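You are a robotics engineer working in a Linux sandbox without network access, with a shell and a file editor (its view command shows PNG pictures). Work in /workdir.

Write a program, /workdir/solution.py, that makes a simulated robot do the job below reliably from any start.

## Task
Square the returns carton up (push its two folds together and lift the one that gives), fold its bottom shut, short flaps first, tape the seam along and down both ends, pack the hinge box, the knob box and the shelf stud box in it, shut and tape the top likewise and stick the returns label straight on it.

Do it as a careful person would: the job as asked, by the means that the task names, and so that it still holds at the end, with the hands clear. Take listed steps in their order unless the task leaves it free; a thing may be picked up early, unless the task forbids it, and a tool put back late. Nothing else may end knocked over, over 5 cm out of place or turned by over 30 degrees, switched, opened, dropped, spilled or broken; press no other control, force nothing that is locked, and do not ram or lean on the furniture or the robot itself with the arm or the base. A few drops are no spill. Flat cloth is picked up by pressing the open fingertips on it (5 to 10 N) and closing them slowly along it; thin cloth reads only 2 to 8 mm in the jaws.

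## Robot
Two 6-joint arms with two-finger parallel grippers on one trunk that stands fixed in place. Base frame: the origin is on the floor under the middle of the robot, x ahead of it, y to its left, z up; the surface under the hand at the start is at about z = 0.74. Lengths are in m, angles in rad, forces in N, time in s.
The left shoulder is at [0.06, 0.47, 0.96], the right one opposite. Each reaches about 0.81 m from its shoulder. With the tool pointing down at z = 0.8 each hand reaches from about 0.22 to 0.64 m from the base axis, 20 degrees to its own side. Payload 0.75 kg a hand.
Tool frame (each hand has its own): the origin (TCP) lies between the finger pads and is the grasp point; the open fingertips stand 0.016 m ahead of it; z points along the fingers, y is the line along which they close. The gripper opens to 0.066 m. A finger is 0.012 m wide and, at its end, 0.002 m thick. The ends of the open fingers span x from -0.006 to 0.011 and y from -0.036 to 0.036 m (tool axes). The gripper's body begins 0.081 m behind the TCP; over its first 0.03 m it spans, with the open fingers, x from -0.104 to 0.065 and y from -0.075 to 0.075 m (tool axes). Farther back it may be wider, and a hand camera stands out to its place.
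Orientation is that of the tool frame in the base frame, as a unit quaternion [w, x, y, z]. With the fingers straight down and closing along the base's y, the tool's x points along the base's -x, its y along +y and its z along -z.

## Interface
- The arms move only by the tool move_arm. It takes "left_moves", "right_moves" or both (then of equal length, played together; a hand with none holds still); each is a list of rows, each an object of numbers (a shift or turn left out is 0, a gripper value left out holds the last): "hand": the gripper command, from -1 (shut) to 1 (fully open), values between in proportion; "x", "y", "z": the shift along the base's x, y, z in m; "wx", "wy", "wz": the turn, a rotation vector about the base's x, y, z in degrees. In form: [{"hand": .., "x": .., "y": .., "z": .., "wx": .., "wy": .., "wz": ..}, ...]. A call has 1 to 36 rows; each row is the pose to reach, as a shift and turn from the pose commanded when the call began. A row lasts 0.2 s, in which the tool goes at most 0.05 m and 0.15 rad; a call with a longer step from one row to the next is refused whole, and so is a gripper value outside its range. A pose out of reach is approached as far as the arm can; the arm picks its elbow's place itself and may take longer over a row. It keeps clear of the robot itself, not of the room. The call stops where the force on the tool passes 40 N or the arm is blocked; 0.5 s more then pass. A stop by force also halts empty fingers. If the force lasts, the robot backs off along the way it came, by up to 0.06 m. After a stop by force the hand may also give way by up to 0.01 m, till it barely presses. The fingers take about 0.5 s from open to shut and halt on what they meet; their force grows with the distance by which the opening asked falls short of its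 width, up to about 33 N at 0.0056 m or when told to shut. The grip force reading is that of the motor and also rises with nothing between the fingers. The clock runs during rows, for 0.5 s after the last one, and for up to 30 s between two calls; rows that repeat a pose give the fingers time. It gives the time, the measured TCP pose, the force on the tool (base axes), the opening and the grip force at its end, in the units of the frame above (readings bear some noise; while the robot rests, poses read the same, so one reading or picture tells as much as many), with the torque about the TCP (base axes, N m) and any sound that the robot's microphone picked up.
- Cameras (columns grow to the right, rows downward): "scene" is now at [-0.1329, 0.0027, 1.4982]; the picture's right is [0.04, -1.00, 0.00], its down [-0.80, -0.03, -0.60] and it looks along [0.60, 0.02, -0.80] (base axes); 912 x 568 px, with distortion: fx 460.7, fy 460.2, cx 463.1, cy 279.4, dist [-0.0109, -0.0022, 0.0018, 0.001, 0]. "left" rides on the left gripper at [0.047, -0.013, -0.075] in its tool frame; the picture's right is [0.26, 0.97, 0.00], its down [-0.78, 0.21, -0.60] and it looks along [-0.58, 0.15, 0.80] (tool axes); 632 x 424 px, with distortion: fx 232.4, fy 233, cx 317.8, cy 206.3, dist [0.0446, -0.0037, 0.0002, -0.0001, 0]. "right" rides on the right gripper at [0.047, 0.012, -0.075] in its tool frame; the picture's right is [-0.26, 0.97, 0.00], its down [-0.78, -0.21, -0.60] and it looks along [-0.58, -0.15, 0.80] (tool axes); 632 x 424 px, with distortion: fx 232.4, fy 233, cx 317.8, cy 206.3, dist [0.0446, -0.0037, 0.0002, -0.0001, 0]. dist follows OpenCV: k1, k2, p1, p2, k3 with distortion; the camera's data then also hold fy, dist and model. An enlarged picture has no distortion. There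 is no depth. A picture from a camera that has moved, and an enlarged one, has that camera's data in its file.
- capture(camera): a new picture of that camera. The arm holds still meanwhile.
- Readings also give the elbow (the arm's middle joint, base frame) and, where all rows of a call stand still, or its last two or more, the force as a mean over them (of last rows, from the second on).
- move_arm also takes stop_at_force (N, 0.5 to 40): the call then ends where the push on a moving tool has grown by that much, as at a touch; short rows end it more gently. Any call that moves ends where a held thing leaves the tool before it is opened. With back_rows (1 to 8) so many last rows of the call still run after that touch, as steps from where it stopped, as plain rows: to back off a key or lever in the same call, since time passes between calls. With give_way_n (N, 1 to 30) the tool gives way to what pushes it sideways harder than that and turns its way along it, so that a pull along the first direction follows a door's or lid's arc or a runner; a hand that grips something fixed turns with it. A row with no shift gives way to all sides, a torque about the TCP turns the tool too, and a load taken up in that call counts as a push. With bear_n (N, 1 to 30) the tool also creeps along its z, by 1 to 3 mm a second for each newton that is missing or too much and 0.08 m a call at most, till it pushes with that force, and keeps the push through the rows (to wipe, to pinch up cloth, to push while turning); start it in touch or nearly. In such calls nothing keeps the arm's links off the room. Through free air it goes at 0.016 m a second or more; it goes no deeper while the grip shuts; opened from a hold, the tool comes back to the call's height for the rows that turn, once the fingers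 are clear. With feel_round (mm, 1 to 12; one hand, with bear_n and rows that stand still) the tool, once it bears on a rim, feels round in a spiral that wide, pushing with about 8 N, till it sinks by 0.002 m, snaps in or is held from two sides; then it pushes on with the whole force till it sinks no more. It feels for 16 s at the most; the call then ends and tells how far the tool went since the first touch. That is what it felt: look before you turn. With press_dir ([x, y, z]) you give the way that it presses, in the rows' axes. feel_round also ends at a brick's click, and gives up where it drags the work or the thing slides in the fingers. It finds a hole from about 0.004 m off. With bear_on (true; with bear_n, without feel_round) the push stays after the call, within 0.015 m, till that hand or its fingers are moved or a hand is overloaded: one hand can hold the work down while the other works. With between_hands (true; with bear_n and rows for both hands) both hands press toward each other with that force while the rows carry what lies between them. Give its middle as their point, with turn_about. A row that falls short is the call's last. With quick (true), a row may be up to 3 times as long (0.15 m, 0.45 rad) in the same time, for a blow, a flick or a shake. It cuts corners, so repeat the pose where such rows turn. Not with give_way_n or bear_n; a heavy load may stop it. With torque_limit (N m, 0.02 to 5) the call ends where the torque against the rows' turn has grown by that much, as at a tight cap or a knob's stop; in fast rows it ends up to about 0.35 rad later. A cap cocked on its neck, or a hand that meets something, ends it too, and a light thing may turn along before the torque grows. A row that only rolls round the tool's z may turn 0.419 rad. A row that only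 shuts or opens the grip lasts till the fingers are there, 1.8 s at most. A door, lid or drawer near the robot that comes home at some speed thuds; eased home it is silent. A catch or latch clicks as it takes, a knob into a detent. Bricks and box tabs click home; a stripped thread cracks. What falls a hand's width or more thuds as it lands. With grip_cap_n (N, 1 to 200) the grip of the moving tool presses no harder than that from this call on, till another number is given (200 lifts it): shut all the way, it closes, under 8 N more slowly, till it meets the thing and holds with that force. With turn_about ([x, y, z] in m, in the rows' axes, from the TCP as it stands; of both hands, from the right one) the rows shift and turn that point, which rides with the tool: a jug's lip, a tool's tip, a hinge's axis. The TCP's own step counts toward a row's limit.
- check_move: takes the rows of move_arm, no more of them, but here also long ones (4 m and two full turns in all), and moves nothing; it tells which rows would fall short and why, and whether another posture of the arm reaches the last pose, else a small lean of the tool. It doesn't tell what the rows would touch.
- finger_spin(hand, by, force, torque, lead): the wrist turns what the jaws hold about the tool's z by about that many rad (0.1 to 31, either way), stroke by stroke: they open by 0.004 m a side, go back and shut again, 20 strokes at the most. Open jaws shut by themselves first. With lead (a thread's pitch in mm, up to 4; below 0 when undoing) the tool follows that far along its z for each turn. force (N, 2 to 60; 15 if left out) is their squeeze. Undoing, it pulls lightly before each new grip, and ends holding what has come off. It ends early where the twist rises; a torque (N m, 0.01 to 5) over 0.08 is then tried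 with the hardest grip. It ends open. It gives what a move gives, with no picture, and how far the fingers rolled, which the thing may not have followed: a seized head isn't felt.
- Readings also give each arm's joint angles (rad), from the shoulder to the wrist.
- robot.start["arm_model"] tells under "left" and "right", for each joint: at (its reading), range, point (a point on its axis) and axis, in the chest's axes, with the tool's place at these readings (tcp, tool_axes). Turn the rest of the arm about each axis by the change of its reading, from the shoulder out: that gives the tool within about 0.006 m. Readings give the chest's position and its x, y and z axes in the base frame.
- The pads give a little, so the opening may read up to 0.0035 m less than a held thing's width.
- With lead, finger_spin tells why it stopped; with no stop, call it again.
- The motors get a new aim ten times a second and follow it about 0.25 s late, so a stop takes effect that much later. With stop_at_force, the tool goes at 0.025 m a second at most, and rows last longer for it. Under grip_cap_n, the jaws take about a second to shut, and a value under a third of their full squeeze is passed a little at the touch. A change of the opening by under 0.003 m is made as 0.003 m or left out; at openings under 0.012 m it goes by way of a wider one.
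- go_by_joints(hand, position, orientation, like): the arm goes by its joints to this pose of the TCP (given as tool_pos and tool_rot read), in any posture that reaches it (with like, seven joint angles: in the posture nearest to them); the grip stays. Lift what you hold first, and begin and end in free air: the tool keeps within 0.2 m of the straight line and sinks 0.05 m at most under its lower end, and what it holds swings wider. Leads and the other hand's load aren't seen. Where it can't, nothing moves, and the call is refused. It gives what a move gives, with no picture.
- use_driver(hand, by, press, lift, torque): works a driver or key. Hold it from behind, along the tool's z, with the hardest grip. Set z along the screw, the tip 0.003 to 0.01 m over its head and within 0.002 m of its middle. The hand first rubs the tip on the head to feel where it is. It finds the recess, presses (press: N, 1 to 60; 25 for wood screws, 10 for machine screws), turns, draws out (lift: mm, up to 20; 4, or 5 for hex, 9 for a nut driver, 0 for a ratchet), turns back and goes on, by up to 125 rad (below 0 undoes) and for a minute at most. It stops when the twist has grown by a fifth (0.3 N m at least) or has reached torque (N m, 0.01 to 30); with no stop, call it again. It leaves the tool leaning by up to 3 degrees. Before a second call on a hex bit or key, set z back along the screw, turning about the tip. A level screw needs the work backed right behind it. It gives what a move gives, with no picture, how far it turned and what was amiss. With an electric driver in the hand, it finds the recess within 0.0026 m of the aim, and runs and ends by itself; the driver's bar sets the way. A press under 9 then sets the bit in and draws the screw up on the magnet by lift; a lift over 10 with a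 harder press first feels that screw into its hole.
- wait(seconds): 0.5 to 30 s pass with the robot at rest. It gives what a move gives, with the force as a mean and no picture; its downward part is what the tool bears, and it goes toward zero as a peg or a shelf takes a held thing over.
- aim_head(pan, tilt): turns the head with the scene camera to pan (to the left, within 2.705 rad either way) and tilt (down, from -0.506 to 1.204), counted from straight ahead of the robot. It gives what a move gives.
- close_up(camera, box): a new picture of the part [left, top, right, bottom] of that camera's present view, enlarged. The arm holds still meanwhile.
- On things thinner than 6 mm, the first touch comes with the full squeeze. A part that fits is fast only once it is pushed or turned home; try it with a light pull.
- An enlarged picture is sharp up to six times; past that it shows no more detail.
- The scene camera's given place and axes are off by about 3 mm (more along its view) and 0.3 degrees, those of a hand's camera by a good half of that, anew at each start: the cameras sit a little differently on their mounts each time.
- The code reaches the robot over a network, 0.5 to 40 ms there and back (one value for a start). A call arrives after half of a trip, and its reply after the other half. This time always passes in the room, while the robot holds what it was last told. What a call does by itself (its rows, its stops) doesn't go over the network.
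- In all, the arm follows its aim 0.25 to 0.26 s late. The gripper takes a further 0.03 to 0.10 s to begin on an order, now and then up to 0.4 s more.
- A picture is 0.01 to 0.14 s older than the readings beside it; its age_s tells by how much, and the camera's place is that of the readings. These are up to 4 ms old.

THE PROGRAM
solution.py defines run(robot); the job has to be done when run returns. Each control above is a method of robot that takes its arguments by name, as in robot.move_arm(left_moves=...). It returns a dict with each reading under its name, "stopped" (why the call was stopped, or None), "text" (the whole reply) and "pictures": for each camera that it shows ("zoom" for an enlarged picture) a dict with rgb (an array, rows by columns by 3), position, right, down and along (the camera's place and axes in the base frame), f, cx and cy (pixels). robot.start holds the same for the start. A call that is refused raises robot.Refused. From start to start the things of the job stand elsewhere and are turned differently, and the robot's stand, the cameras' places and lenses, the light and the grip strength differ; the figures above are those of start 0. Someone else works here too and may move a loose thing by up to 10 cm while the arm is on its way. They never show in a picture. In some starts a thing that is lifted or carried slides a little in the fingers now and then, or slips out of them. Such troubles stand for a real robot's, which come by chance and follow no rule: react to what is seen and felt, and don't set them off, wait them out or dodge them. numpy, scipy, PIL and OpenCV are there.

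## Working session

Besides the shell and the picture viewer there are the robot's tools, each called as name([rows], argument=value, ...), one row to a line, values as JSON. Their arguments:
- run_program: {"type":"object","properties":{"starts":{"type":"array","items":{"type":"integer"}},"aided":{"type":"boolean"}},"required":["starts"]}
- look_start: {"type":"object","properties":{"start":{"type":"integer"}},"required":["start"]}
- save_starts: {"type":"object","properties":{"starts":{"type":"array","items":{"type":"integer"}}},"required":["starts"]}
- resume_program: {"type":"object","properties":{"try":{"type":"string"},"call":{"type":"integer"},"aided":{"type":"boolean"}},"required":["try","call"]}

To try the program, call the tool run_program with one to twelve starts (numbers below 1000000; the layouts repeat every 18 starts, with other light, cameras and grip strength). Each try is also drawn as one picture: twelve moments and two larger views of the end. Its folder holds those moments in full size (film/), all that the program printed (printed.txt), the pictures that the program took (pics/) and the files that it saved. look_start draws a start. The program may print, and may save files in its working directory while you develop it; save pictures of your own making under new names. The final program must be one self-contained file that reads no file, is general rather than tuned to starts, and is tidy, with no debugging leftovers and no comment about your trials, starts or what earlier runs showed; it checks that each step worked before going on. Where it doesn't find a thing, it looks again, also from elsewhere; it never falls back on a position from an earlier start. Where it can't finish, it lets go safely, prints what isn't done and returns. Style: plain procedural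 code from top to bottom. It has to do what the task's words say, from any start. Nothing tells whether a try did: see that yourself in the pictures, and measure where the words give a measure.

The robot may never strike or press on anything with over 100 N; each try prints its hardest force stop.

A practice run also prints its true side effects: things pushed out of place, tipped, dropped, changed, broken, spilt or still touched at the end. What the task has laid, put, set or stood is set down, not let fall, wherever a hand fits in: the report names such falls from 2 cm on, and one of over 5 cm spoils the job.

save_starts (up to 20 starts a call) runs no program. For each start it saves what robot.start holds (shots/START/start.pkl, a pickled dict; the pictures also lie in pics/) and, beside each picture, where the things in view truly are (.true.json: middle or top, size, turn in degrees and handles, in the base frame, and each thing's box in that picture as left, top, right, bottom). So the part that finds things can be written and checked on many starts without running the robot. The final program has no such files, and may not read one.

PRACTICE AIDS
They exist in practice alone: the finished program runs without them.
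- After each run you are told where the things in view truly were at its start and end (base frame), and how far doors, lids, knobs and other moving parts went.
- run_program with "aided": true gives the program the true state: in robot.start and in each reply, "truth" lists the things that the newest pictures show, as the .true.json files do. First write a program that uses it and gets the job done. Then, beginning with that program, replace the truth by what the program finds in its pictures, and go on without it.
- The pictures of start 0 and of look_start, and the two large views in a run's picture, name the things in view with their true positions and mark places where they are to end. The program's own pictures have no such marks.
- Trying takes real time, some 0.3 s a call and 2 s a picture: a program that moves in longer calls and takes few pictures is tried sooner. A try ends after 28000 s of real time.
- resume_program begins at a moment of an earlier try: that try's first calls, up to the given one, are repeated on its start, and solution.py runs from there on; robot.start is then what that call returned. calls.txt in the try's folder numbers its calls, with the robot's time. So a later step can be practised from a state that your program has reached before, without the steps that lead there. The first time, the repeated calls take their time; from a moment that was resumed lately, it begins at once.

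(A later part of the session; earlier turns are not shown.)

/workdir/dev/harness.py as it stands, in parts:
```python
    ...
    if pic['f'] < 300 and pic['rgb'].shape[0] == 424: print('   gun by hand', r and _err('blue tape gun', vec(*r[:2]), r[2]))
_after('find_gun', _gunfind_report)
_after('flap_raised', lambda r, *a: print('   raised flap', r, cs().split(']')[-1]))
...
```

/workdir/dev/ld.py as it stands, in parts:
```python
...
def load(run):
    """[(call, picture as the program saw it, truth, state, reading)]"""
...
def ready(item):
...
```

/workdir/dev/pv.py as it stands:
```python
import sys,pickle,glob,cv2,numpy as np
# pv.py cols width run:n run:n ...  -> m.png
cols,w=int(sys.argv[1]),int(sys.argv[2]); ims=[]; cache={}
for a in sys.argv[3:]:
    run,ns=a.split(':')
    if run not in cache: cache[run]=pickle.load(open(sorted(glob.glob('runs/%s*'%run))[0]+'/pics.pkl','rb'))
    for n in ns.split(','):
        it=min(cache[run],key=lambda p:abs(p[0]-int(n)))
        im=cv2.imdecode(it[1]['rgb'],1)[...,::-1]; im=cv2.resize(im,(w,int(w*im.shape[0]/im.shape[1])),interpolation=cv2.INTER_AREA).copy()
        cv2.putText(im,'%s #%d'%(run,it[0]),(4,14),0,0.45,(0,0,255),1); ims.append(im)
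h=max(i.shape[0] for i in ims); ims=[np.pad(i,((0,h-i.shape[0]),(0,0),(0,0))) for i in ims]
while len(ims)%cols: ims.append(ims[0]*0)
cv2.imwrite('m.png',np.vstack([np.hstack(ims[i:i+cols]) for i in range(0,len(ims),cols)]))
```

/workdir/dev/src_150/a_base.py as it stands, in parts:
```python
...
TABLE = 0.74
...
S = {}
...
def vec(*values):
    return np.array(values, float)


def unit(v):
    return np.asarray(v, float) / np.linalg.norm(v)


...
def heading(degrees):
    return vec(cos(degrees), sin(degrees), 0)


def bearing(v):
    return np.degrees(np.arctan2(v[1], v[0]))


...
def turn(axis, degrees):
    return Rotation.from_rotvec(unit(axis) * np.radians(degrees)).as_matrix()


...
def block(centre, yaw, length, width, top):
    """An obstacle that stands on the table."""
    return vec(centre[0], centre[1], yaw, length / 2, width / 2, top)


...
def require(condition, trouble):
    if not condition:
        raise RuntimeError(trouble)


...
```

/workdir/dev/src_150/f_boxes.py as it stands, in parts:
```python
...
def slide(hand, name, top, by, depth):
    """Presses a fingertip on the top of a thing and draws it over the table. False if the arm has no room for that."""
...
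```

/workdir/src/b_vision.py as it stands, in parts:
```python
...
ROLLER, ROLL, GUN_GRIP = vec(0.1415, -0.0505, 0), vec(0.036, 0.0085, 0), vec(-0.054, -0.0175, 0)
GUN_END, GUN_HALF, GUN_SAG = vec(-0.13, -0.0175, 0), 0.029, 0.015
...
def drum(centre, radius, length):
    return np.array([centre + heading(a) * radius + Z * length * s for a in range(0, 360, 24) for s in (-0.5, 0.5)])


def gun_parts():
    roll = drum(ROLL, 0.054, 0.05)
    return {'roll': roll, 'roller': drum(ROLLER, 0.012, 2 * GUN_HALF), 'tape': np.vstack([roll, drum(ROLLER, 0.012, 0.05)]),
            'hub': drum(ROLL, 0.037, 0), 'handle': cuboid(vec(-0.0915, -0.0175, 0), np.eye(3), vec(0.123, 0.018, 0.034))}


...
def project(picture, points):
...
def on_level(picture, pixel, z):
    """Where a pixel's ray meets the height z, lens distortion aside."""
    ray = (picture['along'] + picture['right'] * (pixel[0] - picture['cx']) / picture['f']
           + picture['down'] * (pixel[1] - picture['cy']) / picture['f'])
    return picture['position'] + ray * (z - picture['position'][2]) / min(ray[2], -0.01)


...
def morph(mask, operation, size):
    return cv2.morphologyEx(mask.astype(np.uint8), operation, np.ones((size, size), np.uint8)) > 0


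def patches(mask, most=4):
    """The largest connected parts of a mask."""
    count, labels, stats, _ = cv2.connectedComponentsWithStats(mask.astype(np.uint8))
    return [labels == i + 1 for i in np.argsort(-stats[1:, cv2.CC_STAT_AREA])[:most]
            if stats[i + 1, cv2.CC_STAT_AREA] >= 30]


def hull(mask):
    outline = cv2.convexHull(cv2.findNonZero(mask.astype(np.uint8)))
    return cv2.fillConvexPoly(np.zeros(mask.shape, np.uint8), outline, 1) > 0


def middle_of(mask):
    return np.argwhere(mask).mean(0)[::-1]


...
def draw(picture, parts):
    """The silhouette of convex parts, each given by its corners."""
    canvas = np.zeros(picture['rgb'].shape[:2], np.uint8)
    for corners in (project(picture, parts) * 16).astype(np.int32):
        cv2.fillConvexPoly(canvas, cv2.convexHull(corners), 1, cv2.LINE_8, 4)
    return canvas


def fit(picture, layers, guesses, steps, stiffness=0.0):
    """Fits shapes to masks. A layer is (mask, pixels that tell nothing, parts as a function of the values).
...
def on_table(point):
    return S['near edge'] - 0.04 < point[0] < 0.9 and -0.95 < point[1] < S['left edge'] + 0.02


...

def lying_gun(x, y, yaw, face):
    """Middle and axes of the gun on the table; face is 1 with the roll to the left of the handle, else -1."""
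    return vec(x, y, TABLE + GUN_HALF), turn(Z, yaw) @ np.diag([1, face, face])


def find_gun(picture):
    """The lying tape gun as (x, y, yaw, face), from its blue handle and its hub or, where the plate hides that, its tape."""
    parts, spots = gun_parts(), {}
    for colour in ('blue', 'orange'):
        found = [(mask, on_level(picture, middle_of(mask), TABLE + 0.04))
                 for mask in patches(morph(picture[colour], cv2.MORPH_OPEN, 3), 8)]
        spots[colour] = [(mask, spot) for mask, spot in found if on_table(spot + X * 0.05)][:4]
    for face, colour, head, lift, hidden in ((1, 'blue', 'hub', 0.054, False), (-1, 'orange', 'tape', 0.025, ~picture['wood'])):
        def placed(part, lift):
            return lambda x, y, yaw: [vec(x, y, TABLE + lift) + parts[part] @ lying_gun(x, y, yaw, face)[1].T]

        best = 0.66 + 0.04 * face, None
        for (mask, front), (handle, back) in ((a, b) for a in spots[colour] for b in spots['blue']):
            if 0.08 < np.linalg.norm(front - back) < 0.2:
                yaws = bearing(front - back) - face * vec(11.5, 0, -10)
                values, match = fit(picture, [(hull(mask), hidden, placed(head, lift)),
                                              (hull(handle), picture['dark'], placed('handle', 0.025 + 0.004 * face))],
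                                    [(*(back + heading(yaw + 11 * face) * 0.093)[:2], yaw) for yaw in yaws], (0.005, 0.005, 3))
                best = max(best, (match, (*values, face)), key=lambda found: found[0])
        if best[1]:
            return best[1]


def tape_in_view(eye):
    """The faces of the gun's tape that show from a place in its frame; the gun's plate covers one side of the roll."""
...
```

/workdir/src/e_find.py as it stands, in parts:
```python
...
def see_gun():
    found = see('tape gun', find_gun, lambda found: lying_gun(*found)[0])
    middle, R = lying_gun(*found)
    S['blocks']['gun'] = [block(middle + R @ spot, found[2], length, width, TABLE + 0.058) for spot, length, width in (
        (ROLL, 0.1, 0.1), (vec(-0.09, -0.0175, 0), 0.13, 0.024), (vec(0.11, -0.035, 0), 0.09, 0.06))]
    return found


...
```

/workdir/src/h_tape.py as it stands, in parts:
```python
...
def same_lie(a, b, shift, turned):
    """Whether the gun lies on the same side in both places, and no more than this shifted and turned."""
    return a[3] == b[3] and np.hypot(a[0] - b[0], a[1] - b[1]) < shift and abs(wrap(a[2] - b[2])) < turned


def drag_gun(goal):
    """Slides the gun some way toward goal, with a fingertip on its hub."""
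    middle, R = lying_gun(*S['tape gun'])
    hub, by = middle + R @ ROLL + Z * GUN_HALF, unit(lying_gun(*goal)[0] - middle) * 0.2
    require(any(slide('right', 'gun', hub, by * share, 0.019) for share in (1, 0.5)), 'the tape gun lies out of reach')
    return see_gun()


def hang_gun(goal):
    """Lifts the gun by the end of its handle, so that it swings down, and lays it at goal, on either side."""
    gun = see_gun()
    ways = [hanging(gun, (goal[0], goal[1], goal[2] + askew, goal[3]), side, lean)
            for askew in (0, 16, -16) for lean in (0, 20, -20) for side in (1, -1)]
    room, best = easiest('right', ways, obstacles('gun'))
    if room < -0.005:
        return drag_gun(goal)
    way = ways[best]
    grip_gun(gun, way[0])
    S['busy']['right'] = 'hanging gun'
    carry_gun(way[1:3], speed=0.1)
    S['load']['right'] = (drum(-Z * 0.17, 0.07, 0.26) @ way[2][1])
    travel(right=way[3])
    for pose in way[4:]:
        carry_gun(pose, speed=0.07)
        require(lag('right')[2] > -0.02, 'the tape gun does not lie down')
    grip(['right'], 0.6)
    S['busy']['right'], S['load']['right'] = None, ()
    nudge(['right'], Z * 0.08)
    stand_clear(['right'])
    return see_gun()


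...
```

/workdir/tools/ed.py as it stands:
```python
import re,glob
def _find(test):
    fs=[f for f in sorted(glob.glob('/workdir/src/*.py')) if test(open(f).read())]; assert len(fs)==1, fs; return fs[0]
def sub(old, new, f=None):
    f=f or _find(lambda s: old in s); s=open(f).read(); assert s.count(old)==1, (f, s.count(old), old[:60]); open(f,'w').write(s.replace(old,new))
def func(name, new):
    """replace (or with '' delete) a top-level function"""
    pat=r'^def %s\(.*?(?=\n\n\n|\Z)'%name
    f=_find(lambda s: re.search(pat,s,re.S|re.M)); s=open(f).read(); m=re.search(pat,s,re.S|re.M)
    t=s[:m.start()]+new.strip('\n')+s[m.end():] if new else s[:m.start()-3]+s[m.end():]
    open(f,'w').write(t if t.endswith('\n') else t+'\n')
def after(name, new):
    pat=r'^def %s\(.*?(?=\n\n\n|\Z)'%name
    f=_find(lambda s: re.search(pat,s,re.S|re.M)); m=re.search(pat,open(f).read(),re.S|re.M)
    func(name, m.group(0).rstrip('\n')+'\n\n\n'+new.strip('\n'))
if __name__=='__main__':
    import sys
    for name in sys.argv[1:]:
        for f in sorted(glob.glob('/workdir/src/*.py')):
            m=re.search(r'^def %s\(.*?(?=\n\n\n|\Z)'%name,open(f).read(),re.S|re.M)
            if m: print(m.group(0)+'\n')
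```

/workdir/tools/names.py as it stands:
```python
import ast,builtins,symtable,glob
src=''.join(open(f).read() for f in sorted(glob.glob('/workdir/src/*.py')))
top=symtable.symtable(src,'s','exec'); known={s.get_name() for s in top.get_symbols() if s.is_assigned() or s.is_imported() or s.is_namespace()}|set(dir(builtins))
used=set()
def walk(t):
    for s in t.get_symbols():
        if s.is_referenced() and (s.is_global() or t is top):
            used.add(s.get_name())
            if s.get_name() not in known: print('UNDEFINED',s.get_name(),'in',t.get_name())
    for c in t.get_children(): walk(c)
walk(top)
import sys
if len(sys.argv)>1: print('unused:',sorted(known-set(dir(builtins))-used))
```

```bash
cd /workdir && sed -n 1,175p src/b_vision.py
```

```text
# -------------------------------------------------------------- the things

BOXES = {'hinge box': ('green', 0.1, 0.052, 0.038), 'knob box': ('yellow', 0.08, 0.045, 0.038),
         'shelf stud box': ('red', 0.065, 0.042, 0.028)}
# Where each goes in the carton, along its seam and over its floor, so that the short flaps can swing past them.
PACKING = (('shelf stud box', -0.052, 0.004), ('hinge box', 0.014, 0), ('knob box', 0.003, 0.036))
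NEAT_GRASPS = ((0, 16, 0), (180, 16, 0))
LABEL_LONG, LABEL_WIDE, LABEL_HEIGHT = 0.114, 0.076, TABLE + 0.075

# The carton: half its outer length and width, its flaps, and the height of its middle either way up.
HALF_LONG, HALF_WIDE, FLAP = 0.1135, 0.0785, 0.075
BOTTOM_UP, UPRIGHT = TABLE + 0.126, TABLE + 0.052
SEAM_SPOTS = np.linspace(-0.099, 0.099, 10)

# The tape gun in its own axes: toward the nose, toward the top of the roll, along the roll's axle.
ROLLER, ROLL, GUN_GRIP = vec(0.1415, -0.0505, 0), vec(0.036, 0.0085, 0), vec(-0.054, -0.0175, 0)
GUN_END, GUN_HALF, GUN_SAG = vec(-0.13, -0.0175, 0), 0.029, 0.015
GUN_AS_TAKEN = vec(-0.054, 0.0175, -0.013), np.diag([-1.0, 1, -1])
ROLLING_TWIST, WALL_TWIST, WALL_TILT = 0.44, 0.95, 76
NOSE = ROLLER + vec(0, -0.01, -GUN_HALF)


def cuboid(centre, R, size):
    return centre + (vec(*np.ndindex(2, 2, 2)) - 0.5) * size @ R.T


def drum(centre, radius, length):
    return np.array([centre + heading(a) * radius + Z * length * s for a in range(0, 360, 24) for s in (-0.5, 0.5)])


def gun_parts():
    roll = drum(ROLL, 0.054, 0.05)
    return {'roll': roll, 'roller': drum(ROLLER, 0.012, 2 * GUN_HALF), 'tape': np.vstack([roll, drum(ROLLER, 0.012, 0.05)]),
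            'hub': drum(ROLL, 0.037, 0), 'handle': cuboid(vec(-0.0915, -0.0175, 0), np.eye(3), vec(0.123, 0.018, 0.034))}


def panels(middle, u, e, t, flaps, far_flaps):
    """Walls and flaps of the carton: its long walls run along u, its short ones along e and its tube along t.

    The flaps at the end that t points to, and those at the other, are bent inward by these angles,
    in the order: long at -e, long at +e, short at -u, short at +u.
    """
    walls = [(-e * HALF_WIDE, u * HALF_LONG), (e * HALF_WIDE, u * HALF_LONG),
             (-u * HALF_LONG, e * HALF_WIDE), (u * HALF_LONG, e * HALF_WIDE)]
    parts = []
    for i, (out, along) in enumerate(walls):
        inward = unit(along * (out @ along) / (along @ along) - out)
        parts.append([middle + out + along * a + t * b for a in (-1, 1) for b in (-0.05, 0.05)])
        for end, angle in ((t, flaps[i]), (-t, far_flaps[i])):
            reach = (end * cos(angle) + inward * sin(angle)) * FLAP
            parts.append([middle + out + end * 0.05 + along * a + reach * b for a in (-0.97, 0.97) for b in (0, 1)])
    return np.array(parts)


def lying_panels(x, y, yaw, skew):
    """The carton on its front wall, with (x, y) under its middle."""
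    u = heading(yaw)
    e = u * cos(skew) + Z * sin(skew)
    return panels(vec(x, y, TABLE + 0.004 + 0.075 * e[2]), u, e, heading(yaw + 90), [0] * 4, [0] * 4)


def standing_panels(z, x, y, yaw, skew, *flaps):
    return panels(vec(x, y, z), heading(yaw), heading(yaw + skew), Z, flaps, [0 if z == BOTTOM_UP else 90] * 4)


# ------------------------------------------------------------------ seeing

def project(picture, points):
    d = np.asarray(points) - picture['position']
    depth = np.maximum(d @ picture['along'], 0.01)
    x, y = d @ picture['right'] / depth, d @ picture['down'] / depth
    if 'dist' in picture:
        r2 = np.minimum(x * x + y * y, 4)
        bulge = 1 + picture['dist'][0] * r2 + picture['dist'][1] * r2 * r2
        x, y = x * bulge, y * bulge
    return np.stack([picture['cx'] + picture['f'] * x, picture['cy'] + picture['f'] * y], -1)


def on_level(picture, pixel, z):
    """Where a pixel's ray meets the height z, lens distortion aside."""
    ray = (picture['along'] + picture['right'] * (pixel[0] - picture['cx']) / picture['f']
           + picture['down'] * (pixel[1] - picture['cy']) / picture['f'])
    return picture['position'] + ray * (z - picture['position'][2]) / min(ray[2], -0.01)


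def sample(picture, layer, points):
    where = project(picture, points).astype(np.float32)
    return cv2.remap(layer.astype(np.float32), where[..., 0], where[..., 1], cv2.INTER_LINEAR)


def log_colour(picture):
    return np.log(cv2.GaussianBlur(picture['rgb'].astype(np.float32), (0, 0), 0.9) + 4)


def wood_colour(picture, points):
    """The middling colour of the brighter half of these points of the table."""
    seen = sample(picture, log_colour(picture), points).reshape(-1, 3)
    seen = seen[(seen[:, 0] > seen[:, 2]) & (seen.min(1) > 2)]
    if len(seen) < 50:
        raise RuntimeError('the table is not in view')
    return np.median(seen[seen.mean(1) >= np.median(seen.mean(1))], axis=0)


def sort_colours(picture, wood):
    """Adds masks of the colours, judged against the table's wood so that the light does not matter."""
    r, g, b = np.moveaxis(log_colour(picture) - wood, -1, 0)
    red, yellow = r - g, g - b
    picture.update(
        green=(red < -0.3) & (yellow > -0.2), yellow=(yellow > 0.35) & (yellow - 2.6 * red > 0.1),
        red=(red > 0.36) & (yellow < 0.3), blue=(red < -0.3) & (yellow < -0.42),
        orange=(red > 0.17) & (yellow > 0.27) & (yellow - 2.6 * red < 0.1),
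        card=(red > 0.05) & (red < 0.42) & (yellow > -0.03), wood=(np.abs(red) <= 0.05) & (np.abs(yellow) < 0.11),
        white=(yellow < -0.11) & (red > -0.3) & (g > -0.25), dark=(yellow < -0.1) & (red > -0.3) & (g < -0.55),
        redness=red + 0.04 * np.clip(g + 0.5, 0, 0.3))
    return picture


def view_axes(picture):
    return np.column_stack([picture[key] for key in ('right', 'down', 'along')])


def shifted_view(picture, position, R):
    return dict(picture, position=position, right=R[:, 0], down=R[:, 1], along=R[:, 2])


def true_view(picture, camera):
    """The picture with its camera where that truly is."""
    position, R = vec(*picture['position']), view_axes(picture)
    if camera == 'scene':
        return shifted_view(picture, position + R @ S['eye offsets'][:3], R @ Rotation.from_rotvec(S['eye offsets'][3:]).as_matrix())
    (read, as_if, _), (at, has, _) = as_read(camera), measured(camera)
    return shifted_view(picture, at + has @ as_if.T @ (position - read), has @ as_if.T @ R)


def look(camera='scene'):
    """A picture with its colours sorted. A camera's first one has to show the table, to learn the wood's colour."""
    S[camera + ' view'] = picture = true_view(call('capture', camera=camera)['pictures'][camera], camera)
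    if camera + ' wood' not in S:
        middle, half = (vec(0.47, -0.11, 0), (0.13, 0.49)) if camera == 'scene' else (measured(camera)[0], (0.15, 0.15))
        grid = np.stack(np.meshgrid(*[np.arange(-h, h, 0.005) for h in half], 0), -1)[:, :, 0]
        S[camera + ' wood'] = wood_colour(picture, at_height(middle, TABLE) + grid)
    return sort_colours(picture, S[camera + ' wood'])


def look_close(point, size):
    """An enlarged view from the head of a region that is about size high."""
    view = S['scene view']
    height, width = view['rgb'].shape[:2]
    half = min(view['f'] * size / 2 / ((point - view['position']) @ view['along']), height / 2 - 1)
    half = vec(half * width / height, half)
    centre = np.clip(project(view, point), half, vec(width, height) - half)
    reply = call('close_up', camera='scene', box=np.r_[centre - half, centre + half].astype(int).tolist())
    picture = true_view(reply['pictures']['zoom'], 'scene')
    picture.update(rgb=cv2.resize(picture['rgb'], None, fx=0.5, fy=0.5, interpolation=cv2.INTER_AREA),
                   f=picture['f'] / 2, cx=picture['cx'] / 2 - 0.25, cy=picture['cy'] / 2 - 0.25)
    return sort_colours(picture, S['scene wood'])


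def morph(mask, operation, size):
    return cv2.morphologyEx(mask.astype(np.uint8), operation, np.ones((size, size), np.uint8)) > 0


def patches(mask, most=4):
    """The largest connected parts of a mask."""
    count, labels, stats, _ = cv2.connectedComponentsWithStats(mask.astype(np.uint8))
    return [labels == i + 1 for i in np.argsort(-stats[1:, cv2.CC_STAT_AREA])[:most]
            if stats[i + 1, cv2.CC_STAT_AREA] >= 30]


def hull(mask):
    outline = cv2.convexHull(cv2.findNonZero(mask.astype(np.uint8)))
    return cv2.fillConvexPoly(np.zeros(mask.shape, np.uint8), outline, 1) > 0
```

```bash
cd /workdir && python3 - <<'P'
exec(open('/workdir/dev/ld.py').read())
print([(i[0], i[1].get('f')>0 and round(i[1]['f'])) for i in load('150_start39') if i[0]>328])
P
python3 dev/pv.py 2 700 150_start39:334,340
```

```text
[(332, 1088), (338, 1698), (339, 451), (342, 451), (344, 451), (346, 451), (348, 451), (354, 1654), (356, 451), (359, 451), (361, 451), (363, 451), (365, 451)]
```

View /workdir/m.png

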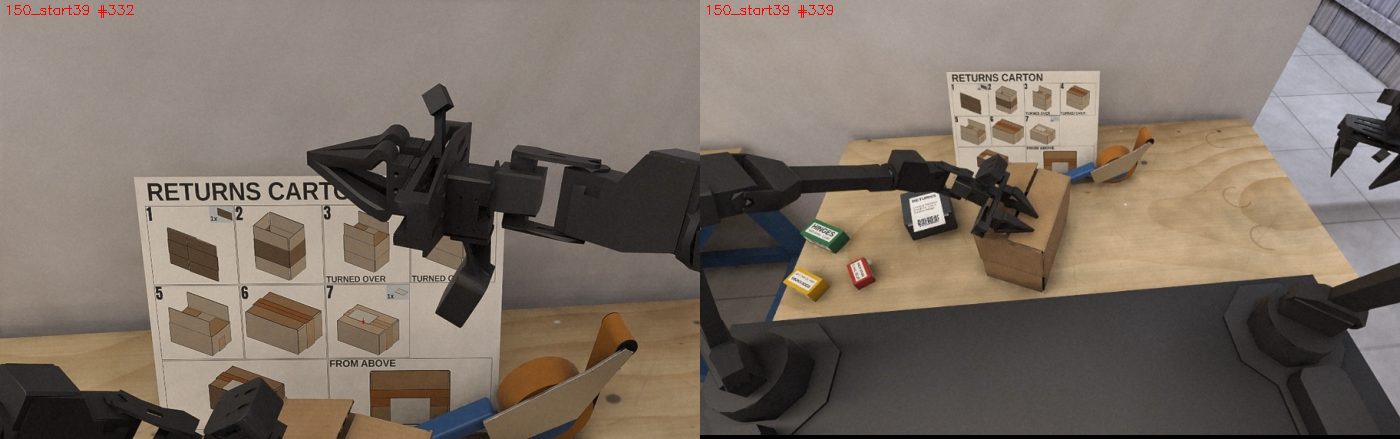

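```bash
cd /workdir && python3 tools/ed.py draw fit on_table find_table find_box find_cuboid
```

```text
def draw(picture, parts):
    """The silhouette of convex parts, each given by its corners."""
    canvas = np.zeros(picture['rgb'].shape[:2], np.uint8)
    for corners in (project(picture, parts) * 16).astype(np.int32):
        cv2.fillConvexPoly(canvas, cv2.convexHull(corners), 1, cv2.LINE_8, 4)
    return canvas

def fit(picture, layers, guesses, steps, stiffness=0.0):
    """Fits shapes to masks. A layer is (mask, pixels that tell nothing, parts as a function of the values).

    Gives the best values and how well shapes and masks then overlap, from 0 to 1. A value that strays by its
    step from the first guess costs its stiffness, as a share of the masks' area.
    """
    weights = [np.where(mask, 1, np.where(hidden, 0, -1)).astype(np.float32) for mask, hidden, _ in layers]
    area = max(sum(mask.sum() for mask, _, _ in layers), 1)
    steps, first = vec(*steps), vec(*guesses[0])

    def cost(values):
        cover = 0
        for weight, (_, _, parts) in zip(weights, layers):
            canvas = draw(picture, parts(*values))
            x, y, w, h = cv2.boundingRect(canvas)
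            cover += np.sum(weight[y:y + h, x:x + w] * canvas[y:y + h, x:x + w])
        return np.sum(stiffness * ((values - first) / steps) ** 2) - cover / area

    values = min((vec(*guess) for guess in guesses), key=cost)
    for scale in (1, -0.5, 0.25):
        simplex = np.vstack([values, values + np.diag(steps * scale)])
        values = minimize(cost, values, method='Nelder-Mead',
                          options=dict(initial_simplex=simplex, maxfev=40 * len(values), fatol=2e-4, xatol=1e3)).x
    drawn = [draw(picture, parts(*values)) > 0 for _, _, parts in layers]
    both = sum((shape & mask).sum() for shape, (mask, _, _) in zip(drawn, layers))
    either = sum((np.where(hidden, False, shape) | mask).sum() for shape, (mask, hidden, _) in zip(drawn, layers))
    return values, both / max(either, 1)

def on_table(point):
    return S['near edge'] - 0.04 < point[0] < 0.9 and -0.95 < point[1] < S['left edge'] + 0.02

def find_table(picture):
    """The table's near and left edges, the leaflet on it as blocks, and the leaflet's brown drawings as shapes."""
    xs, ys = np.arange(0.2, 1.1, 0.005), np.arange(-0.95, 0.8, 0.005)
    grid = np.stack(np.meshgrid(xs, ys, TABLE, indexing='ij'), -1)[:, :, 0]
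    wood = patches(morph(sample(picture, picture['wood'] | picture['card'], grid) > 0.5, cv2.MORPH_OPEN, 5), 1)
    if not wood:
        return None
    rows, columns = wood[0].any(1), wood[0].any(0)
    near = np.median(xs[wood[0].argmax(0)][columns])
    left = np.median(ys[::-1][wood[0][:, ::-1].argmax(1)][rows])
    paper = (sample(picture, picture['white'], grid) > 0.5) & morph(hull(wood[0]), cv2.MORPH_ERODE, 5)
    blocks, drawings = [], np.zeros((0, 4, 3))
    for sheet in patches(morph(paper, cv2.MORPH_CLOSE, 3), 1):
        sheet = hull(sheet)
        across = np.flatnonzero(sheet.any(0))
        if len(across) > 50:
            inner = across[len(across) // 4:-len(across) // 4]
            slope, x0 = np.polyfit(ys[inner], xs[sheet.argmax(0)[inner]], 1)
            foot = ys[across][xs[sheet.argmax(0)[across]] < x0 + slope * ys[across] + 0.03]
            yaw = -np.degrees(np.arctan(slope))
            middle = vec(x0 + slope * foot.mean(), foot.mean(), 0)
            blocks = [block(middle + heading(yaw) * (0.1 + back), yaw, 0.2, np.ptp(foot) + 0.02, TABLE + top)
                      for back, top in ((0, 0.06), (0.02, 0.13), (0.045, 0.2), (0.07, 0.27))]
            drawings = (grid[sheet & (sample(picture, picture['card'], grid) > 0.5)][:, None]
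                        + 0.006 * vec((1, 1, 0), (1, -1, 0), (-1, 1, 0), (-1, -1, 0)))
    return near, left, blocks, drawings

def find_box(picture, name):
    size = vec(*BOXES[name][1:])
    return find_cuboid(picture, box_masks(picture, name), picture['dark'], size, TABLE + size[2] / 2)

def find_cuboid(picture, candidates, hidden, size, z, least=0.7):
    """Middle and yaw of the level cuboid that fits one of the masks; None if none fits."""
    parts = lambda x, y, yaw: [cuboid(vec(x, y, z), turn(Z, yaw), size)]
    for mask in map(hull, candidates):
        x, y, _ = on_level(picture, middle_of(mask), z)
        if on_table((x, y)) and 0.45 < mask.sum() / max(draw(picture, parts(x, y, 45)).sum(), 1) < 1.6:
            values, match = fit(picture, [(mask, hidden, parts)],
                                [(x, y, yaw) for yaw in range(-90, 90, 12)], (0.005, 0.005, 8))
            if match > least:
                return vec(values[0], values[1], z), wrap(values[2], 180)
```

```bash
cd /workdir && PYTHONPATH=tools python3 - <<'P'
from ed import *
sub("""NOSE = ROLLER + vec(0, -0.01, -GUN_HALF)
""","""NOSE = ROLLER + vec(0, -0.01, -GUN_HALF)
# How it can rest: hub up, hub down, or on either edge. For each, its roll, the rise of its nose and its middle's height.
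GUN_RESTS = {1: (0, 0, GUN_HALF), -1: (180, 0, GUN_HALF), 2: (90, 7, 0.045), -2: (-90, 22, 0.049)}
""")
func('lying_gun','''def lying_gun(x, y, yaw, face):
    """Middle and axes of the gun as it rests on the table."""
    roll, rise, height = GUN_RESTS[face]
    return vec(x, y, TABLE + height), turn(Z, yaw) @ turn(Y, -rise) @ turn(X, roll)
''')
func('find_gun','''def find_gun(picture):
    """The resting tape gun as (x, y, yaw, face), from its blue handle and its hub or, where that is not on top, its tape."""
    parts, spots = gun_parts(), {}
    for colour in ('blue', 'orange'):
        found = [(mask, on_level(picture, middle_of(mask), TABLE + 0.04))
                 for mask in patches(morph(picture[colour], cv2.MORPH_OPEN, 3), 8)]
        spots[colour] = [(mask, spot) for mask, spot in found if on_table(spot + X * 0.05)][:4]

    def placed(part, face):
        middle, R = lying_gun(0, 0, 0, face)
        return lambda x, y, yaw: [(middle + parts[part] @ R.T) @ turn(Z, yaw).T + (x, y, 0)]

    for faces, colour, head, hidden, least in (([1], 'blue', 'hub', False, 0.7), ([-1, 2, -2], 'orange', 'tape', ~picture['wood'], 0.62)):
        best = least, None
        for face, (mask, front), (handle, back) in ((f, a, b) for f in faces for a in spots[colour] for b in spots['blue']):
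            if 0.08 < np.linalg.norm(front - back) < 0.2:
                values, match = fit(picture, [(hull(mask), hidden, placed(head, face)), (hull(handle), picture['dark'], placed('handle', face))],
                                    [(*(back + heading(yaw) * 0.093 + heading(yaw + 90) * 0.018 * face * (face % 2))[:2], yaw)
                                     for yaw in bearing(front - back) + vec(-11, 0, 11, -25, 25) * np.sign(face)], (0.005, 0.005, 3))
                print(face, np.round(values, 3), round(match, 3))
                best = max(best, (match, (*values, face)), key=lambda found: found[0])
        if best[1]:
            return best[1]
''')
sub("'hub': drum(ROLL, 0.037, 0)","'hub': drum(ROLL + Z * 0.025, 0.037, 0)")
P
grep -n "'hub'\|'handle'" src/*.py
cat > dev/ge1.py <<'P'
exec(open('/workdir/dev/ld.py').read())
for it in load('150_start39'):
    if it[0] in (332,339,342,344):
        p=ready(it); print(it[0], find_gun(p), it[2].get('blue tape gun'))
P
python3 dev/ge1.py
```

```text
src/b_vision.py:38:            'hub': drum(ROLL + Z * 0.025, 0.037, 0), 'handle': cuboid(vec(-0.0915, -0.0175, 0), np.eye(3), vec(0.123, 0.018, 0.034))}
src/b_vision.py:331:    for faces, colour, head, hidden, least in (([1], 'blue', 'hub', False, 0.7), ([-1, 2, -2], 'orange', 'tape', ~picture['wood'], 0.62)):
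src/b_vision.py:335:                values, match = fit(picture, [(hull(mask), hidden, placed(head, face)), (hull(handle), picture['dark'], placed('handle', face))],
src/b_vision.py:364:    for colour, parts in (('blue', gun_parts()['handle'][None]), ('orange', tape_in_view(eye))):
1 [ 0.552 -0.183 46.215] 0.616
1 [   0.514   -0.251 -134.447] 0.459
-1 [  0.654  -0.202 -19.637] 0.404
-1 [ 0.641 -0.232 25.804] 0.358
-1 [ 0.575 -0.133 57.82 ] 0.739
-1 [   0.498   -0.234 -129.163] 0.406
2 [  0.639  -0.191 -50.111] 0.617
2 [ 0.629 -0.233 20.764] 0.382
2 [ 0.556 -0.127 65.524] 0.756
2 [   0.49    -0.22  -121.964] 0.041
-2 [  0.643  -0.209 -44.933] 0.47
-2 [ 0.581 -0.146 -8.681] 0.0
-2 [ 0.534 -0.154 74.555] 0.732
-2 [  0.638  -0.175 -13.83 ] 0.404
332 (np.float64(0.5556915582686996), np.float64(-0.12686927519245428), np.float64(65.52364100599412), 2) None
-1 [  0.679  -0.218 -29.645] 0.432
-1 [ 0.62  -0.067 92.618] 0.401
-1 [  0.625  -0.242 -65.146] 0.269
2 [  0.657  -0.209 -51.593] 0.512
2 [  0.606  -0.07  100.037] 0.404
2 [  0.706  -0.183 -16.95 ] 0.297
-2 [  0.662  -0.225 -47.946] 0.409
-2 [  0.534  -0.088 136.971] 0.627
-2 [  0.693  -0.185 -19.458] 0.249
339 (np.float64(0.533650612585701), np.float64(-0.08815625991485981), np.float64(136.97109904206246), -2) {'name': 'blue tape gun', 'centre': [0.591, -0.222, 0.789], 'size': [0.307, 0.125, 0.058], 'yaw': -84.0, 'tilt': 90, 'foot_top_z': [0.676, 0.903], 'handles': [[0.582, -0.129, 0.772]]}
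-1 [  0.684  -0.22  -29.703] 0.445
-1 [  0.56   -0.094 137.151] 0.484
-1 [  0.633  -0.245 -60.736] 0.267
2 [  0.657  -0.211 -51.319] 0.524
2 [  0.566  -0.099 132.29 ] 0.491
2 [  0.663  -0.208 -45.682] 0.306
-2 [  0.664  -0.231 -50.313] 0.433
-2 [  0.541  -0.093 133.73 ] 0.616
-2 [  0.693  -0.252 -48.974] 0.256
342 None {'name': 'blue tape gun', 'centre': [0.591, -0.222, 0.789], 'size': [0.307, 0.125, 0.058], 'yaw': -84.0, 'tilt': 90, 'foot_top_z': [0.676, 0.903], 'handles': [[0.582, -0.129, 0.772]]}
-1 [  0.687  -0.223 -31.977] 0.457
-1 [  0.59   -0.084 112.902] 0.508
-1 [  0.626  -0.243 -64.163] 0.294
2 [  0.661  -0.213 -50.208] 0.53
2 [  0.574  -0.096 121.73 ] 0.546
2 [  0.712  -0.183 -16.934] 0.304
-2 [  0.67   -0.233 -49.072] 0.433
-2 [  0.533  -0.088 137.342] 0.639
-2 [  0.708  -0.193 -22.23 ] 0.273
344 (np.float64(0.5331046545088665), np.float64(-0.08776411172603862), np.float64(137.34191745609672), -2) None
```

```bash
cd /workdir && cat > dev/ge2.py <<'P'
exec(open('/workdir/dev/ld.py').read())
ims=[]
for it in load('150_start39'):
    if it[0] in (339,):
        p=ready(it); c=project(p,vec(0.591,-0.2,0.79)).astype(int); sl=np.s_[c[1]-70:c[1]+60,c[0]-110:c[0]+90]
        im=p['rgb'][...,::-1].copy(); m=np.zeros_like(im); m[p['wood']]=(90,90,90); m[p['orange']]=(0,128,255); m[p['blue']]=(255,0,0); m[p['white']]=(200,200,200)
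        mid,R=lying_gun(0.591,-0.222,-84,-2); parts=gun_parts(); d=im.copy()
        for k in ('tape','handle'):
            cs,_=cv2.findContours(draw(p,[mid+parts[k]@R.T]),0,1); cv2.drawContours(d,cs,-1,(0,255,0),1)
        ims+= [cv2.resize(a[sl],None,fx=3,fy=3,interpolation=0) for a in (m,d)]
cv2.imwrite('m.png',np.hstack(ims))
P
python3 dev/ge2.py
```

```text
(no output)
```

View /workdir/m.png

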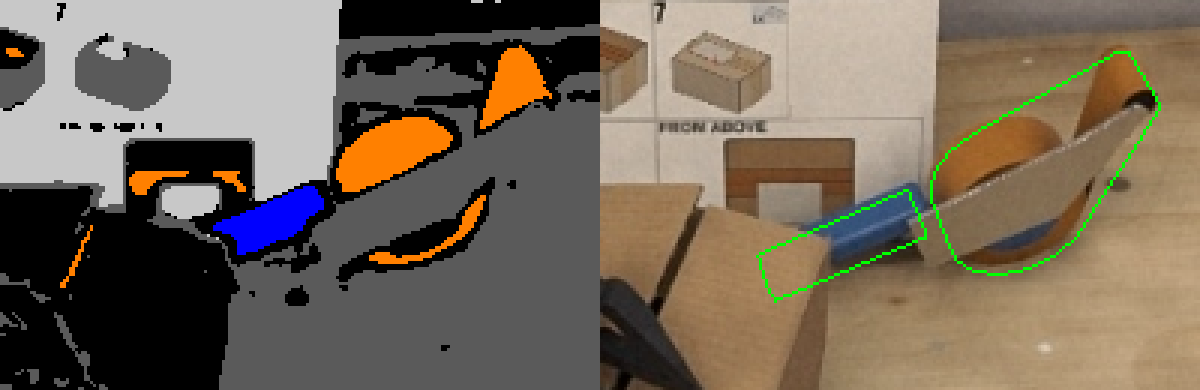

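```bash
cd /workdir && PYTHONPATH=tools python3 - <<'P'
from ed import *
func('find_gun','''def find_gun(picture):
    """The resting tape gun as (x, y, yaw, face), from its blue handle and its hub or, where that is not on top, its tape."""
    parts, spots = gun_parts(), {}
    for colour in ('blue', 'orange'):
        found = [(mask, on_level(picture, middle_of(mask), TABLE + 0.04))
                 for mask in patches(morph(picture[colour] > draw(picture, S['drawings']), cv2.MORPH_OPEN, 3), 8)]
        spots[colour] = [(mask, spot) for mask, spot in found if on_table(spot + X * 0.05)][:4]
    for _, near in spots['orange'][:2]:
        group = [mask for mask, spot in spots['orange'][:4] if np.linalg.norm(spot - near) < 0.19]
        spots['orange'] += [(np.any(group, axis=0), near)] * (len(group) > 1)

    def placed(part, face):
        middle, R = lying_gun(0, 0, 0, face)
        return lambda x, y, yaw: [(middle + parts[part] @ R.T) @ turn(Z, yaw).T + (x, y, 0)]

    for faces, colour, head, hidden, least in (([1], 'blue', 'hub', False, 0.7), ([-1, 2, -2], 'orange', 'tape', ~picture['wood'], 0.62)):
        best = least, None
        for face, (mask, front), (handle, back) in ((f, a, b) for f in faces for a in spots[colour] for b in spots['blue']):
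            aside = (lying_gun(0, 0, 0, face)[1] @ GUN_END)[1]
            guesses = [(*(back + heading(yaw) * 0.091 - heading(yaw + 90) * aside)[:2], yaw)
                       for yaw in bearing(front - back) + vec(0, -11, 11, -25, 25, -40, 40)]
            if 0.08 < np.linalg.norm(front - back) < 0.2 and hull(mask).sum() > 0.25 * draw(picture, placed(head, face)(*guesses[0])).sum():
                values, match = fit(picture, [(hull(mask), hidden, placed(head, face)),
                                              (hull(handle), picture['dark'] | picture['card'] * (face != 1), placed('handle', face))],
                                    guesses, (0.005, 0.005, 3))
                best = max(best, (match, (*values, face)), key=lambda found: found[0])
                DBG.append((face, np.round(values, 3), round(match, 3)))
        if best[1]:
            return best[1]
''')
P
cat > dev/ge1.py <<'P'
exec(open('/workdir/dev/ld.py').read())
import time
old={}; exec(''.join(open(f).read() for f in sorted(glob.glob('/workdir/dev/src_150/*.py'))),old); old['S']=S
def fmt(g): return g and '%.3f %.3f %.1f f%d'%tuple(g)
for run in sys.argv[1:]:
    if not glob.glob('runs/'+run+'*/pics.pkl'): continue
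    L=load(run); S.setdefault('drawings',np.zeros((0,4,3))); nd=0; n=0
    for it in L:
        g=it[2].get('blue tape gun')
        if not g or g['centre'][2]>0.795 or it[4]['right_opening']<0.03: continue
        p=ready(it); c=project(p,vec(*g['centre'])); h,w=p['rgb'].shape[:2]
        if not (0.2*w<c[0]<0.92*w and 0.2*h<c[1]<0.8*h): continue
        if g['tilt']<10 and n>5: continue
        n+=1; DBG=[]; t=time.time(); a=find_gun(p); t=time.time()-t; b=old['find_gun'](p)
        if g['tilt']>10 or bool(a)!=bool(b) or a and not same_lie(a,b,0.002,1): print(run,it[0],'f%.0f'%p['f'],fmt(a),'| old',fmt(b),'| true',g['centre'][:2],g['yaw'],g['tilt'],'%.1fs'%t,[(d[0],float(d[2])) for d in sorted(DBG,key=lambda d:-d[2])[:3]])
P
python3 dev/ge1.py 150_start39 $(ls runs | grep -E '^(10[1-4]|149|147_start46|150_start4)')
```

```text
Traceback (most recent call last):
  File "/workdir/dev/ge1.py", line 11, in <module>
    p=ready(it); c=project(p,vec(*g['centre'])); h,w=p['rgb'].shape[:2]
  File "<string>", line 21, in ready
  File "<string>", line 234, in measured
  File "<string>", line 222, in as_read
KeyError: 'scene_tool_rot'
```

```bash
cd /workdir && sed -i "s/        if not g or g/        if 'scene wood' not in it[3] or not g or g/" dev/ge1.py && python3 dev/ge1.py 150_start39 $(ls runs | grep -E '^(10[1-4]|149|147_start46|150_start4)') 2>&1 | cut -c1-200
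```

```text
150_start39 10 f451 0.351 -0.399 -1.7 f1 | old 0.353 -0.399 -1.5 f1 | true [0.355, -0.405] -1.0 0 0.1s [(1, 0.849), (1, 0.393)]
150_start39 339 f451 0.600 -0.221 -81.7 f-2 | old None | true [0.591, -0.222] -84.0 90 0.7s [(-2, 0.774), (-2, 0.755), (-1, 0.672)]
150_start39 342 f451 0.598 -0.220 -81.7 f-2 | old None | true [0.591, -0.222] -84.0 90 0.5s [(-2, 0.788), (-2, 0.765), (-1, 0.679)]
150_start39 346 f451 0.597 -0.220 -81.1 f-2 | old None | true [0.591, -0.222] -84.0 90 0.7s [(-2, 0.873), (-2, 0.865), (-1, 0.691)]
150_start39 348 f451 0.601 -0.223 -82.6 f-2 | old None | true [0.591, -0.222] -84.0 90 0.6s [(-2, 0.783), (-2, 0.763), (-1, 0.675)]
150_start39 356 f451 0.600 -0.221 -82.7 f-2 | old None | true [0.591, -0.222] -84.0 90 0.6s [(-2, 0.783), (-2, 0.767), (-1, 0.685)]
150_start39 359 f451 0.600 -0.222 -80.5 f-2 | old None | true [0.591, -0.222] -84.0 90 0.5s [(-2, 0.779), (-2, 0.762), (-1, 0.677)]
150_start39 363 f451 0.596 -0.222 -77.8 f-2 | old None | true [0.591, -0.222] -84.0 90 1.0s [(-2, 0.81), (-2, 0.804), (-2, 0.786)]
150_start39 365 f451 0.601 -0.221 -82.4 f-2 | old None | true [0.591, -0.222] -84.0 90 0.5s [(-2, 0.778), (-2, 0.756), (-1, 0.674)]
101_start2 4 f385 0.497 -0.462 3.6 f1 | old 0.498 -0.468 1.2 f1 | true [0.493, -0.453] 4.0 0 0.1s [(1, 0.81), (1, 0.392)]
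101_start2 6 f385 0.501 -0.464 2.7 f1 | old 0.497 -0.463 3.6 f1 | true [0.493, -0.453] 4.0 0 0.1s [(1, 0.803), (1, 0.378)]
101_start2 8 f385 0.501 -0.466 2.1 f1 | old 0.497 -0.466 1.4 f1 | true [0.493, -0.453] 4.0 0 0.1s [(1, 0.811), (1, 0.394)]
101_start2 10 f385 0.500 -0.462 3.7 f1 | old 0.498 -0.466 2.1 f1 | true [0.493, -0.453] 4.0 0 0.1s [(1, 0.81), (1, 0.384)]
101_start4 6 f475 0.526 -0.511 5.4 f1 | old 0.526 -0.509 6.2 f1 | true [0.516, -0.514] 7.0 0 0.1s [(1, 0.836), (1, 0.421)]
101_start4 8 f475 0.526 -0.508 7.1 f1 | old 0.527 -0.509 5.8 f1 | true [0.516, -0.514] 7.0 0 0.2s [(1, 0.843), (1, 0.426)]
101_start4 10 f475 0.526 -0.509 6.0 f1 | old 0.529 -0.510 5.6 f1 | true [0.516, -0.514] 7.0 0 0.1s [(1, 0.837), (1, 0.424)]
101_start4 12 f475 0.526 -0.512 4.5 f1 | old 0.526 -0.509 6.5 f1 | true [0.516, -0.514] 7.0 0 0.1s [(1, 0.836), (1, 0.416)]
103_start2 79 f924 0.481 -0.452 17.7 f-1 | old 0.485 -0.456 17.9 f-1 | true [0.484, -0.453] 20.0 176 0.4s [(-1, 0.946), (2, 0.875), (-1, 0.651)]
103_start2 80 f385 0.479 -0.451 16.8 f-1 | old 0.486 -0.455 18.1 f-1 | true [0.484, -0.453] 20.0 176 0.2s [(-1, 0.837), (2, 0.78), (-2, 0.501)]
103_start2 83 f385 0.482 -0.452 16.6 f-1 | old 0.484 -0.455 18.1 f-1 | true [0.484, -0.453] 20.0 176 0.2s [(-1, 0.848), (2, 0.782), (-2, 0.497)]
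103_start2 85 f385 0.485 -0.450 16.6 f-1 | old 0.489 -0.457 15.7 f-1 | true [0.484, -0.453] 20.0 176 0.2s [(-1, 0.83), (2, 0.767), (-2, 0.476)]
103_start2 87 f385 0.480 -0.451 16.7 f-1 | old 0.483 -0.456 16.2 f-1 | true [0.484, -0.453] 20.0 176 0.7s [(-1, 0.881), (2, 0.809), (-2, 0.543)]
103_start2 89 f385 0.480 -0.451 17.1 f-1 | old 0.484 -0.455 17.1 f-1 | true [0.484, -0.453] 20.0 176 0.2s [(-1, 0.847), (2, 0.773), (-2, 0.498)]
104_start2 90 f921 0.480 -0.451 17.1 f-1 | old 0.484 -0.456 17.5 f-1 | true [0.484, -0.453] 20.0 176 0.4s [(-1, 0.943), (2, 0.882), (-2, 0.636)]
104_start2 91 f916 0.481 -0.452 17.6 f-1 | old 0.485 -0.455 17.8 f-1 | true [0.484, -0.453] 20.0 176 0.4s [(-1, 0.943), (2, 0.878), (-1, 0.666)]
147_start46 6 f367 0.392 -0.576 9.2 f1 | old 0.389 -0.574 10.6 f1 | true [0.389, -0.586] 10.0 0 0.1s [(1, 0.824), (1, 0.445)]
147_start46 8 f367 0.393 -0.577 8.7 f1 | old 0.393 -0.579 7.5 f1 | true [0.389, -0.586] 10.0 0 0.1s [(1, 0.826), (1, 0.435)]
147_start46 12 f367 0.390 -0.576 8.9 f1 | old 0.393 -0.575 10.1 f1 | true [0.389, -0.586] 10.0 0 0.1s [(1, 0.822), (1, 0.436)]
149_start46 1091 f367 0.541 -0.682 108.2 f-1 | old None | true [0.542, -0.682] 93.0 0 0.5s [(1, 0.645), (-1, 0.631), (-2, 0.596)]
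149_start46 1094 f367 0.539 -0.682 108.4 f-1 | old None | true [0.542, -0.682] 93.0 0 0.5s [(1, 0.629), (-1, 0.62), (-2, 0.59)]
149_start46 1098 f367 0.533 -0.689 93.6 f1 | old 0.534 -0.686 92.7 f1 | true [0.542, -0.682] 93.0 0 0.1s [(1, 0.713), (1, 0.439)]
150_start41 6 f370 0.517 -0.554 37.8 f1 | old 0.519 -0.555 36.6 f1 | true [0.52, -0.564] 37.0 0 0.1s [(1, 0.815), (1, 0.471)]
150_start41 10 f370 0.519 -0.553 37.2 f1 | old 0.519 -0.555 36.7 f1 | true [0.52, -0.564] 37.0 0 0.1s [(1, 0.825), (1, 0.484)]
150_start42 8 f394 0.437 -0.395 15.5 f1 | old 0.439 -0.397 13.9 f1 | true [0.436, -0.401] 14.0 0 0.1s [(1, 0.845), (1, 0.426)]
150_start42 12 f394 0.439 -0.397 13.5 f1 | old 0.438 -0.397 14.7 f1 | true [0.436, -0.401] 14.0 0 0.2s [(1, 0.835), (1, 0.418)]
150_start43 4 f368 0.577 -0.605 -10.0 f1 | old 0.575 -0.607 -11.5 f1 | true [0.571, -0.606] -8.0 0 0.1s [(1, 0.755), (1, 0.348)]
150_start43 6 f368 0.574 -0.607 -11.5 f1 | old 0.569 -0.606 -11.3 f1 | true [0.571, -0.606] -8.0 0 0.1s [(1, 0.734), (1, 0.345)]
150_start43 10 f368 0.570 -0.605 -10.8 f1 | old 0.572 -0.606 -10.8 f1 | true [0.571, -0.606] -8.0 0 0.1s [(1, 0.729), (1, 0.352)]
150_start45 4 f410 0.357 -0.660 -11.8 f1 | old 0.354 -0.663 -13.6 f1 | true [0.356, -0.66] -11.0 0 0.1s [(1, 0.843), (1, 0.407)]
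150_start45 6 f410 0.359 -0.661 -12.0 f1 | old 0.359 -0.666 -14.0 f1 | true [0.356, -0.66] -11.0 0 0.2s [(1, 0.835), (1, 0.409)]
150_start45 8 f410 0.357 -0.659 -10.9 f1 | old 0.360 -0.660 -11.2 f1 | true [0.356, -0.66] -11.0 0 0.1s [(1, 0.832), (1, 0.402)]
150_start45 10 f410 0.357 -0.662 -12.7 f1 | old 0.354 -0.664 -13.6 f1 | true [0.356, -0.66] -11.0 0 0.1s [(1, 0.835), (1, 0.402)]
150_start45 12 f410 0.357 -0.659 -10.9 f1 | old 0.353 -0.665 -14.5 f1 | true [0.356, -0.66] -11.0 0 0.1s [(1, 0.839), (1, 0.401)]
150_start47 8 f482 0.498 -0.572 30.2 f1 | old 0.499 -0.574 28.3 f1 | true [0.499, -0.577] 30.0 0 0.2s [(1, 0.85), (1, 0.49)]
150_start48 4 f445 0.496 -0.668 0.4 f1 | old 0.495 -0.662 3.2 f1 | true [0.494, -0.665] 3.0 0 0.1s [(1, 0.819), (1, 0.449)]
150_start48 6 f445 0.493 -0.662 3.4 f1 | old 0.496 -0.664 2.5 f1 | true [0.494, -0.665] 3.0 0 0.1s [(1, 0.822), (1, 0.447)]
150_start48 10 f445 0.497 -0.668 0.4 f1 | old 0.495 -0.664 1.8 f1 | true [0.494, -0.665] 3.0 0 0.1s [(1, 0.823), (1, 0.446)]
150_start48 12 f445 0.496 -0.665 2.4 f1 | old 0.492 -0.663 2.8 f1 | true [0.494, -0.665] 3.0 0 0.1s [(1, 0.817), (1, 0.447)]
```

```bash
cd /workdir && PYTHONPATH=tools python3 - <<'P'
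from ed import *
sub("""                DBG.append((face, np.round(values, 3), round(match, 3)))
""","")
sub("~picture['wood'], 0.62)):","~picture['wood'], 0.72)):")
sub("""    S['blocks']['gun'] = [block(middle + R @ spot, found[2], length, width, TABLE + 0.058) for spot, length, width in (""",
"""    top = TABLE + (0.058 if abs(found[3]) == 1 else 0.13)
    S['blocks']['gun'] = [block(middle + R @ spot, found[2], length, width, top) for spot, length, width in (""")
func('drag_gun','''def drag_gun(goal):
    """Slides the gun some way toward goal, with a fingertip on its hub; if it stands on its edge, tips it over by its roll."""
    middle, R = lying_gun(*S['tape gun'])
    way = unit(lying_gun(*goal)[0] - middle)
    rise, shifts, depth = ((GUN_HALF, np.outer((0.2, 0.1), way), 0.019) if abs(S['tape gun'][3]) == 1
                           else (0.054, np.outer((-0.08, 0.08), R[:, 2]), 0.008))
    require(any(slide('right', 'gun', middle + R @ ROLL + Z * rise, by, depth) for by in shifts), 'the tape gun lies out of reach')
    return see_gun()
''')
sub("""    if room < -0.005:
        return drag_gun(goal)""","""    if room < -0.005 or abs(gun[3]) > 1:
        return drag_gun(goal)""")
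P
sed -n '325,356p' runs/150_start39/calls.txt | tr '\n' ';'; grep -n "MARK" runs/150_start39/log.txt | tail -3 | cut -c1-150
./b.sh -r 150_start39 327 'V["keep"]=1; take_stock(HANDS, True); S["busy"]["right"]=None; S["load"]["right"]=(); S["gun in hand"]=GUN_AS_TAKEN; S["gaze"]=None; _after("drag_gun", gunpose); persist(take_gun, hands=["right"]); put_gun_back(); print("The end")'
```

```text
325 431.1 s move_arm;326 432.9 s move_arm;327 439.0 s move_arm;328 439.0 s close_up;329 442.2 s move_arm;330 444.4 s move_arm;331 445.1 s move_arm;332 445.1 s close_up;333 447.2 s wait;334 448.9 s move_arm;335 450.0 s move_arm;336 454.6 s move_arm;337 455.5 s move_arm;338 455.5 s close_up;339 455.6 s capture;340 456.8 s move_arm;341 457.8 s aim_head;342 457.8 s capture;343 459.4 s aim_head;344 459.4 s capture;345 461.2 s aim_head;346 461.2 s capture;347 462.8 s aim_head;348 462.8 s capture;349 465.1 s wait;350 466.6 s move_arm;351 467.7 s move_arm;352 468.8 s move_arm;353 469.6 s move_arm;354 469.6 s close_up;355 470.8 s aim_head;356 470.8 s capture;68:MARK 262 arrange t=368 real=570 O[ 0.36  -0.011  0.866] y-21.0 t[-0. -0. -1.] th87.4 lb=92 rb=92 
76:MARK 315 fold_long t=419 real=655 O[0.369 0.014 0.866] y-21.0 t[-0. -0. -1.] th87.7 bb=78 bt=8 fb=90 lb=91 rb=91 
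81:MARK 327 take_gun t=439 real=687 O[0.369 0.012 0.866] y-21.0 t[-0. -0. -1.] th87.6 bb=79 bt=8 fb=90 lb=91 
built
```

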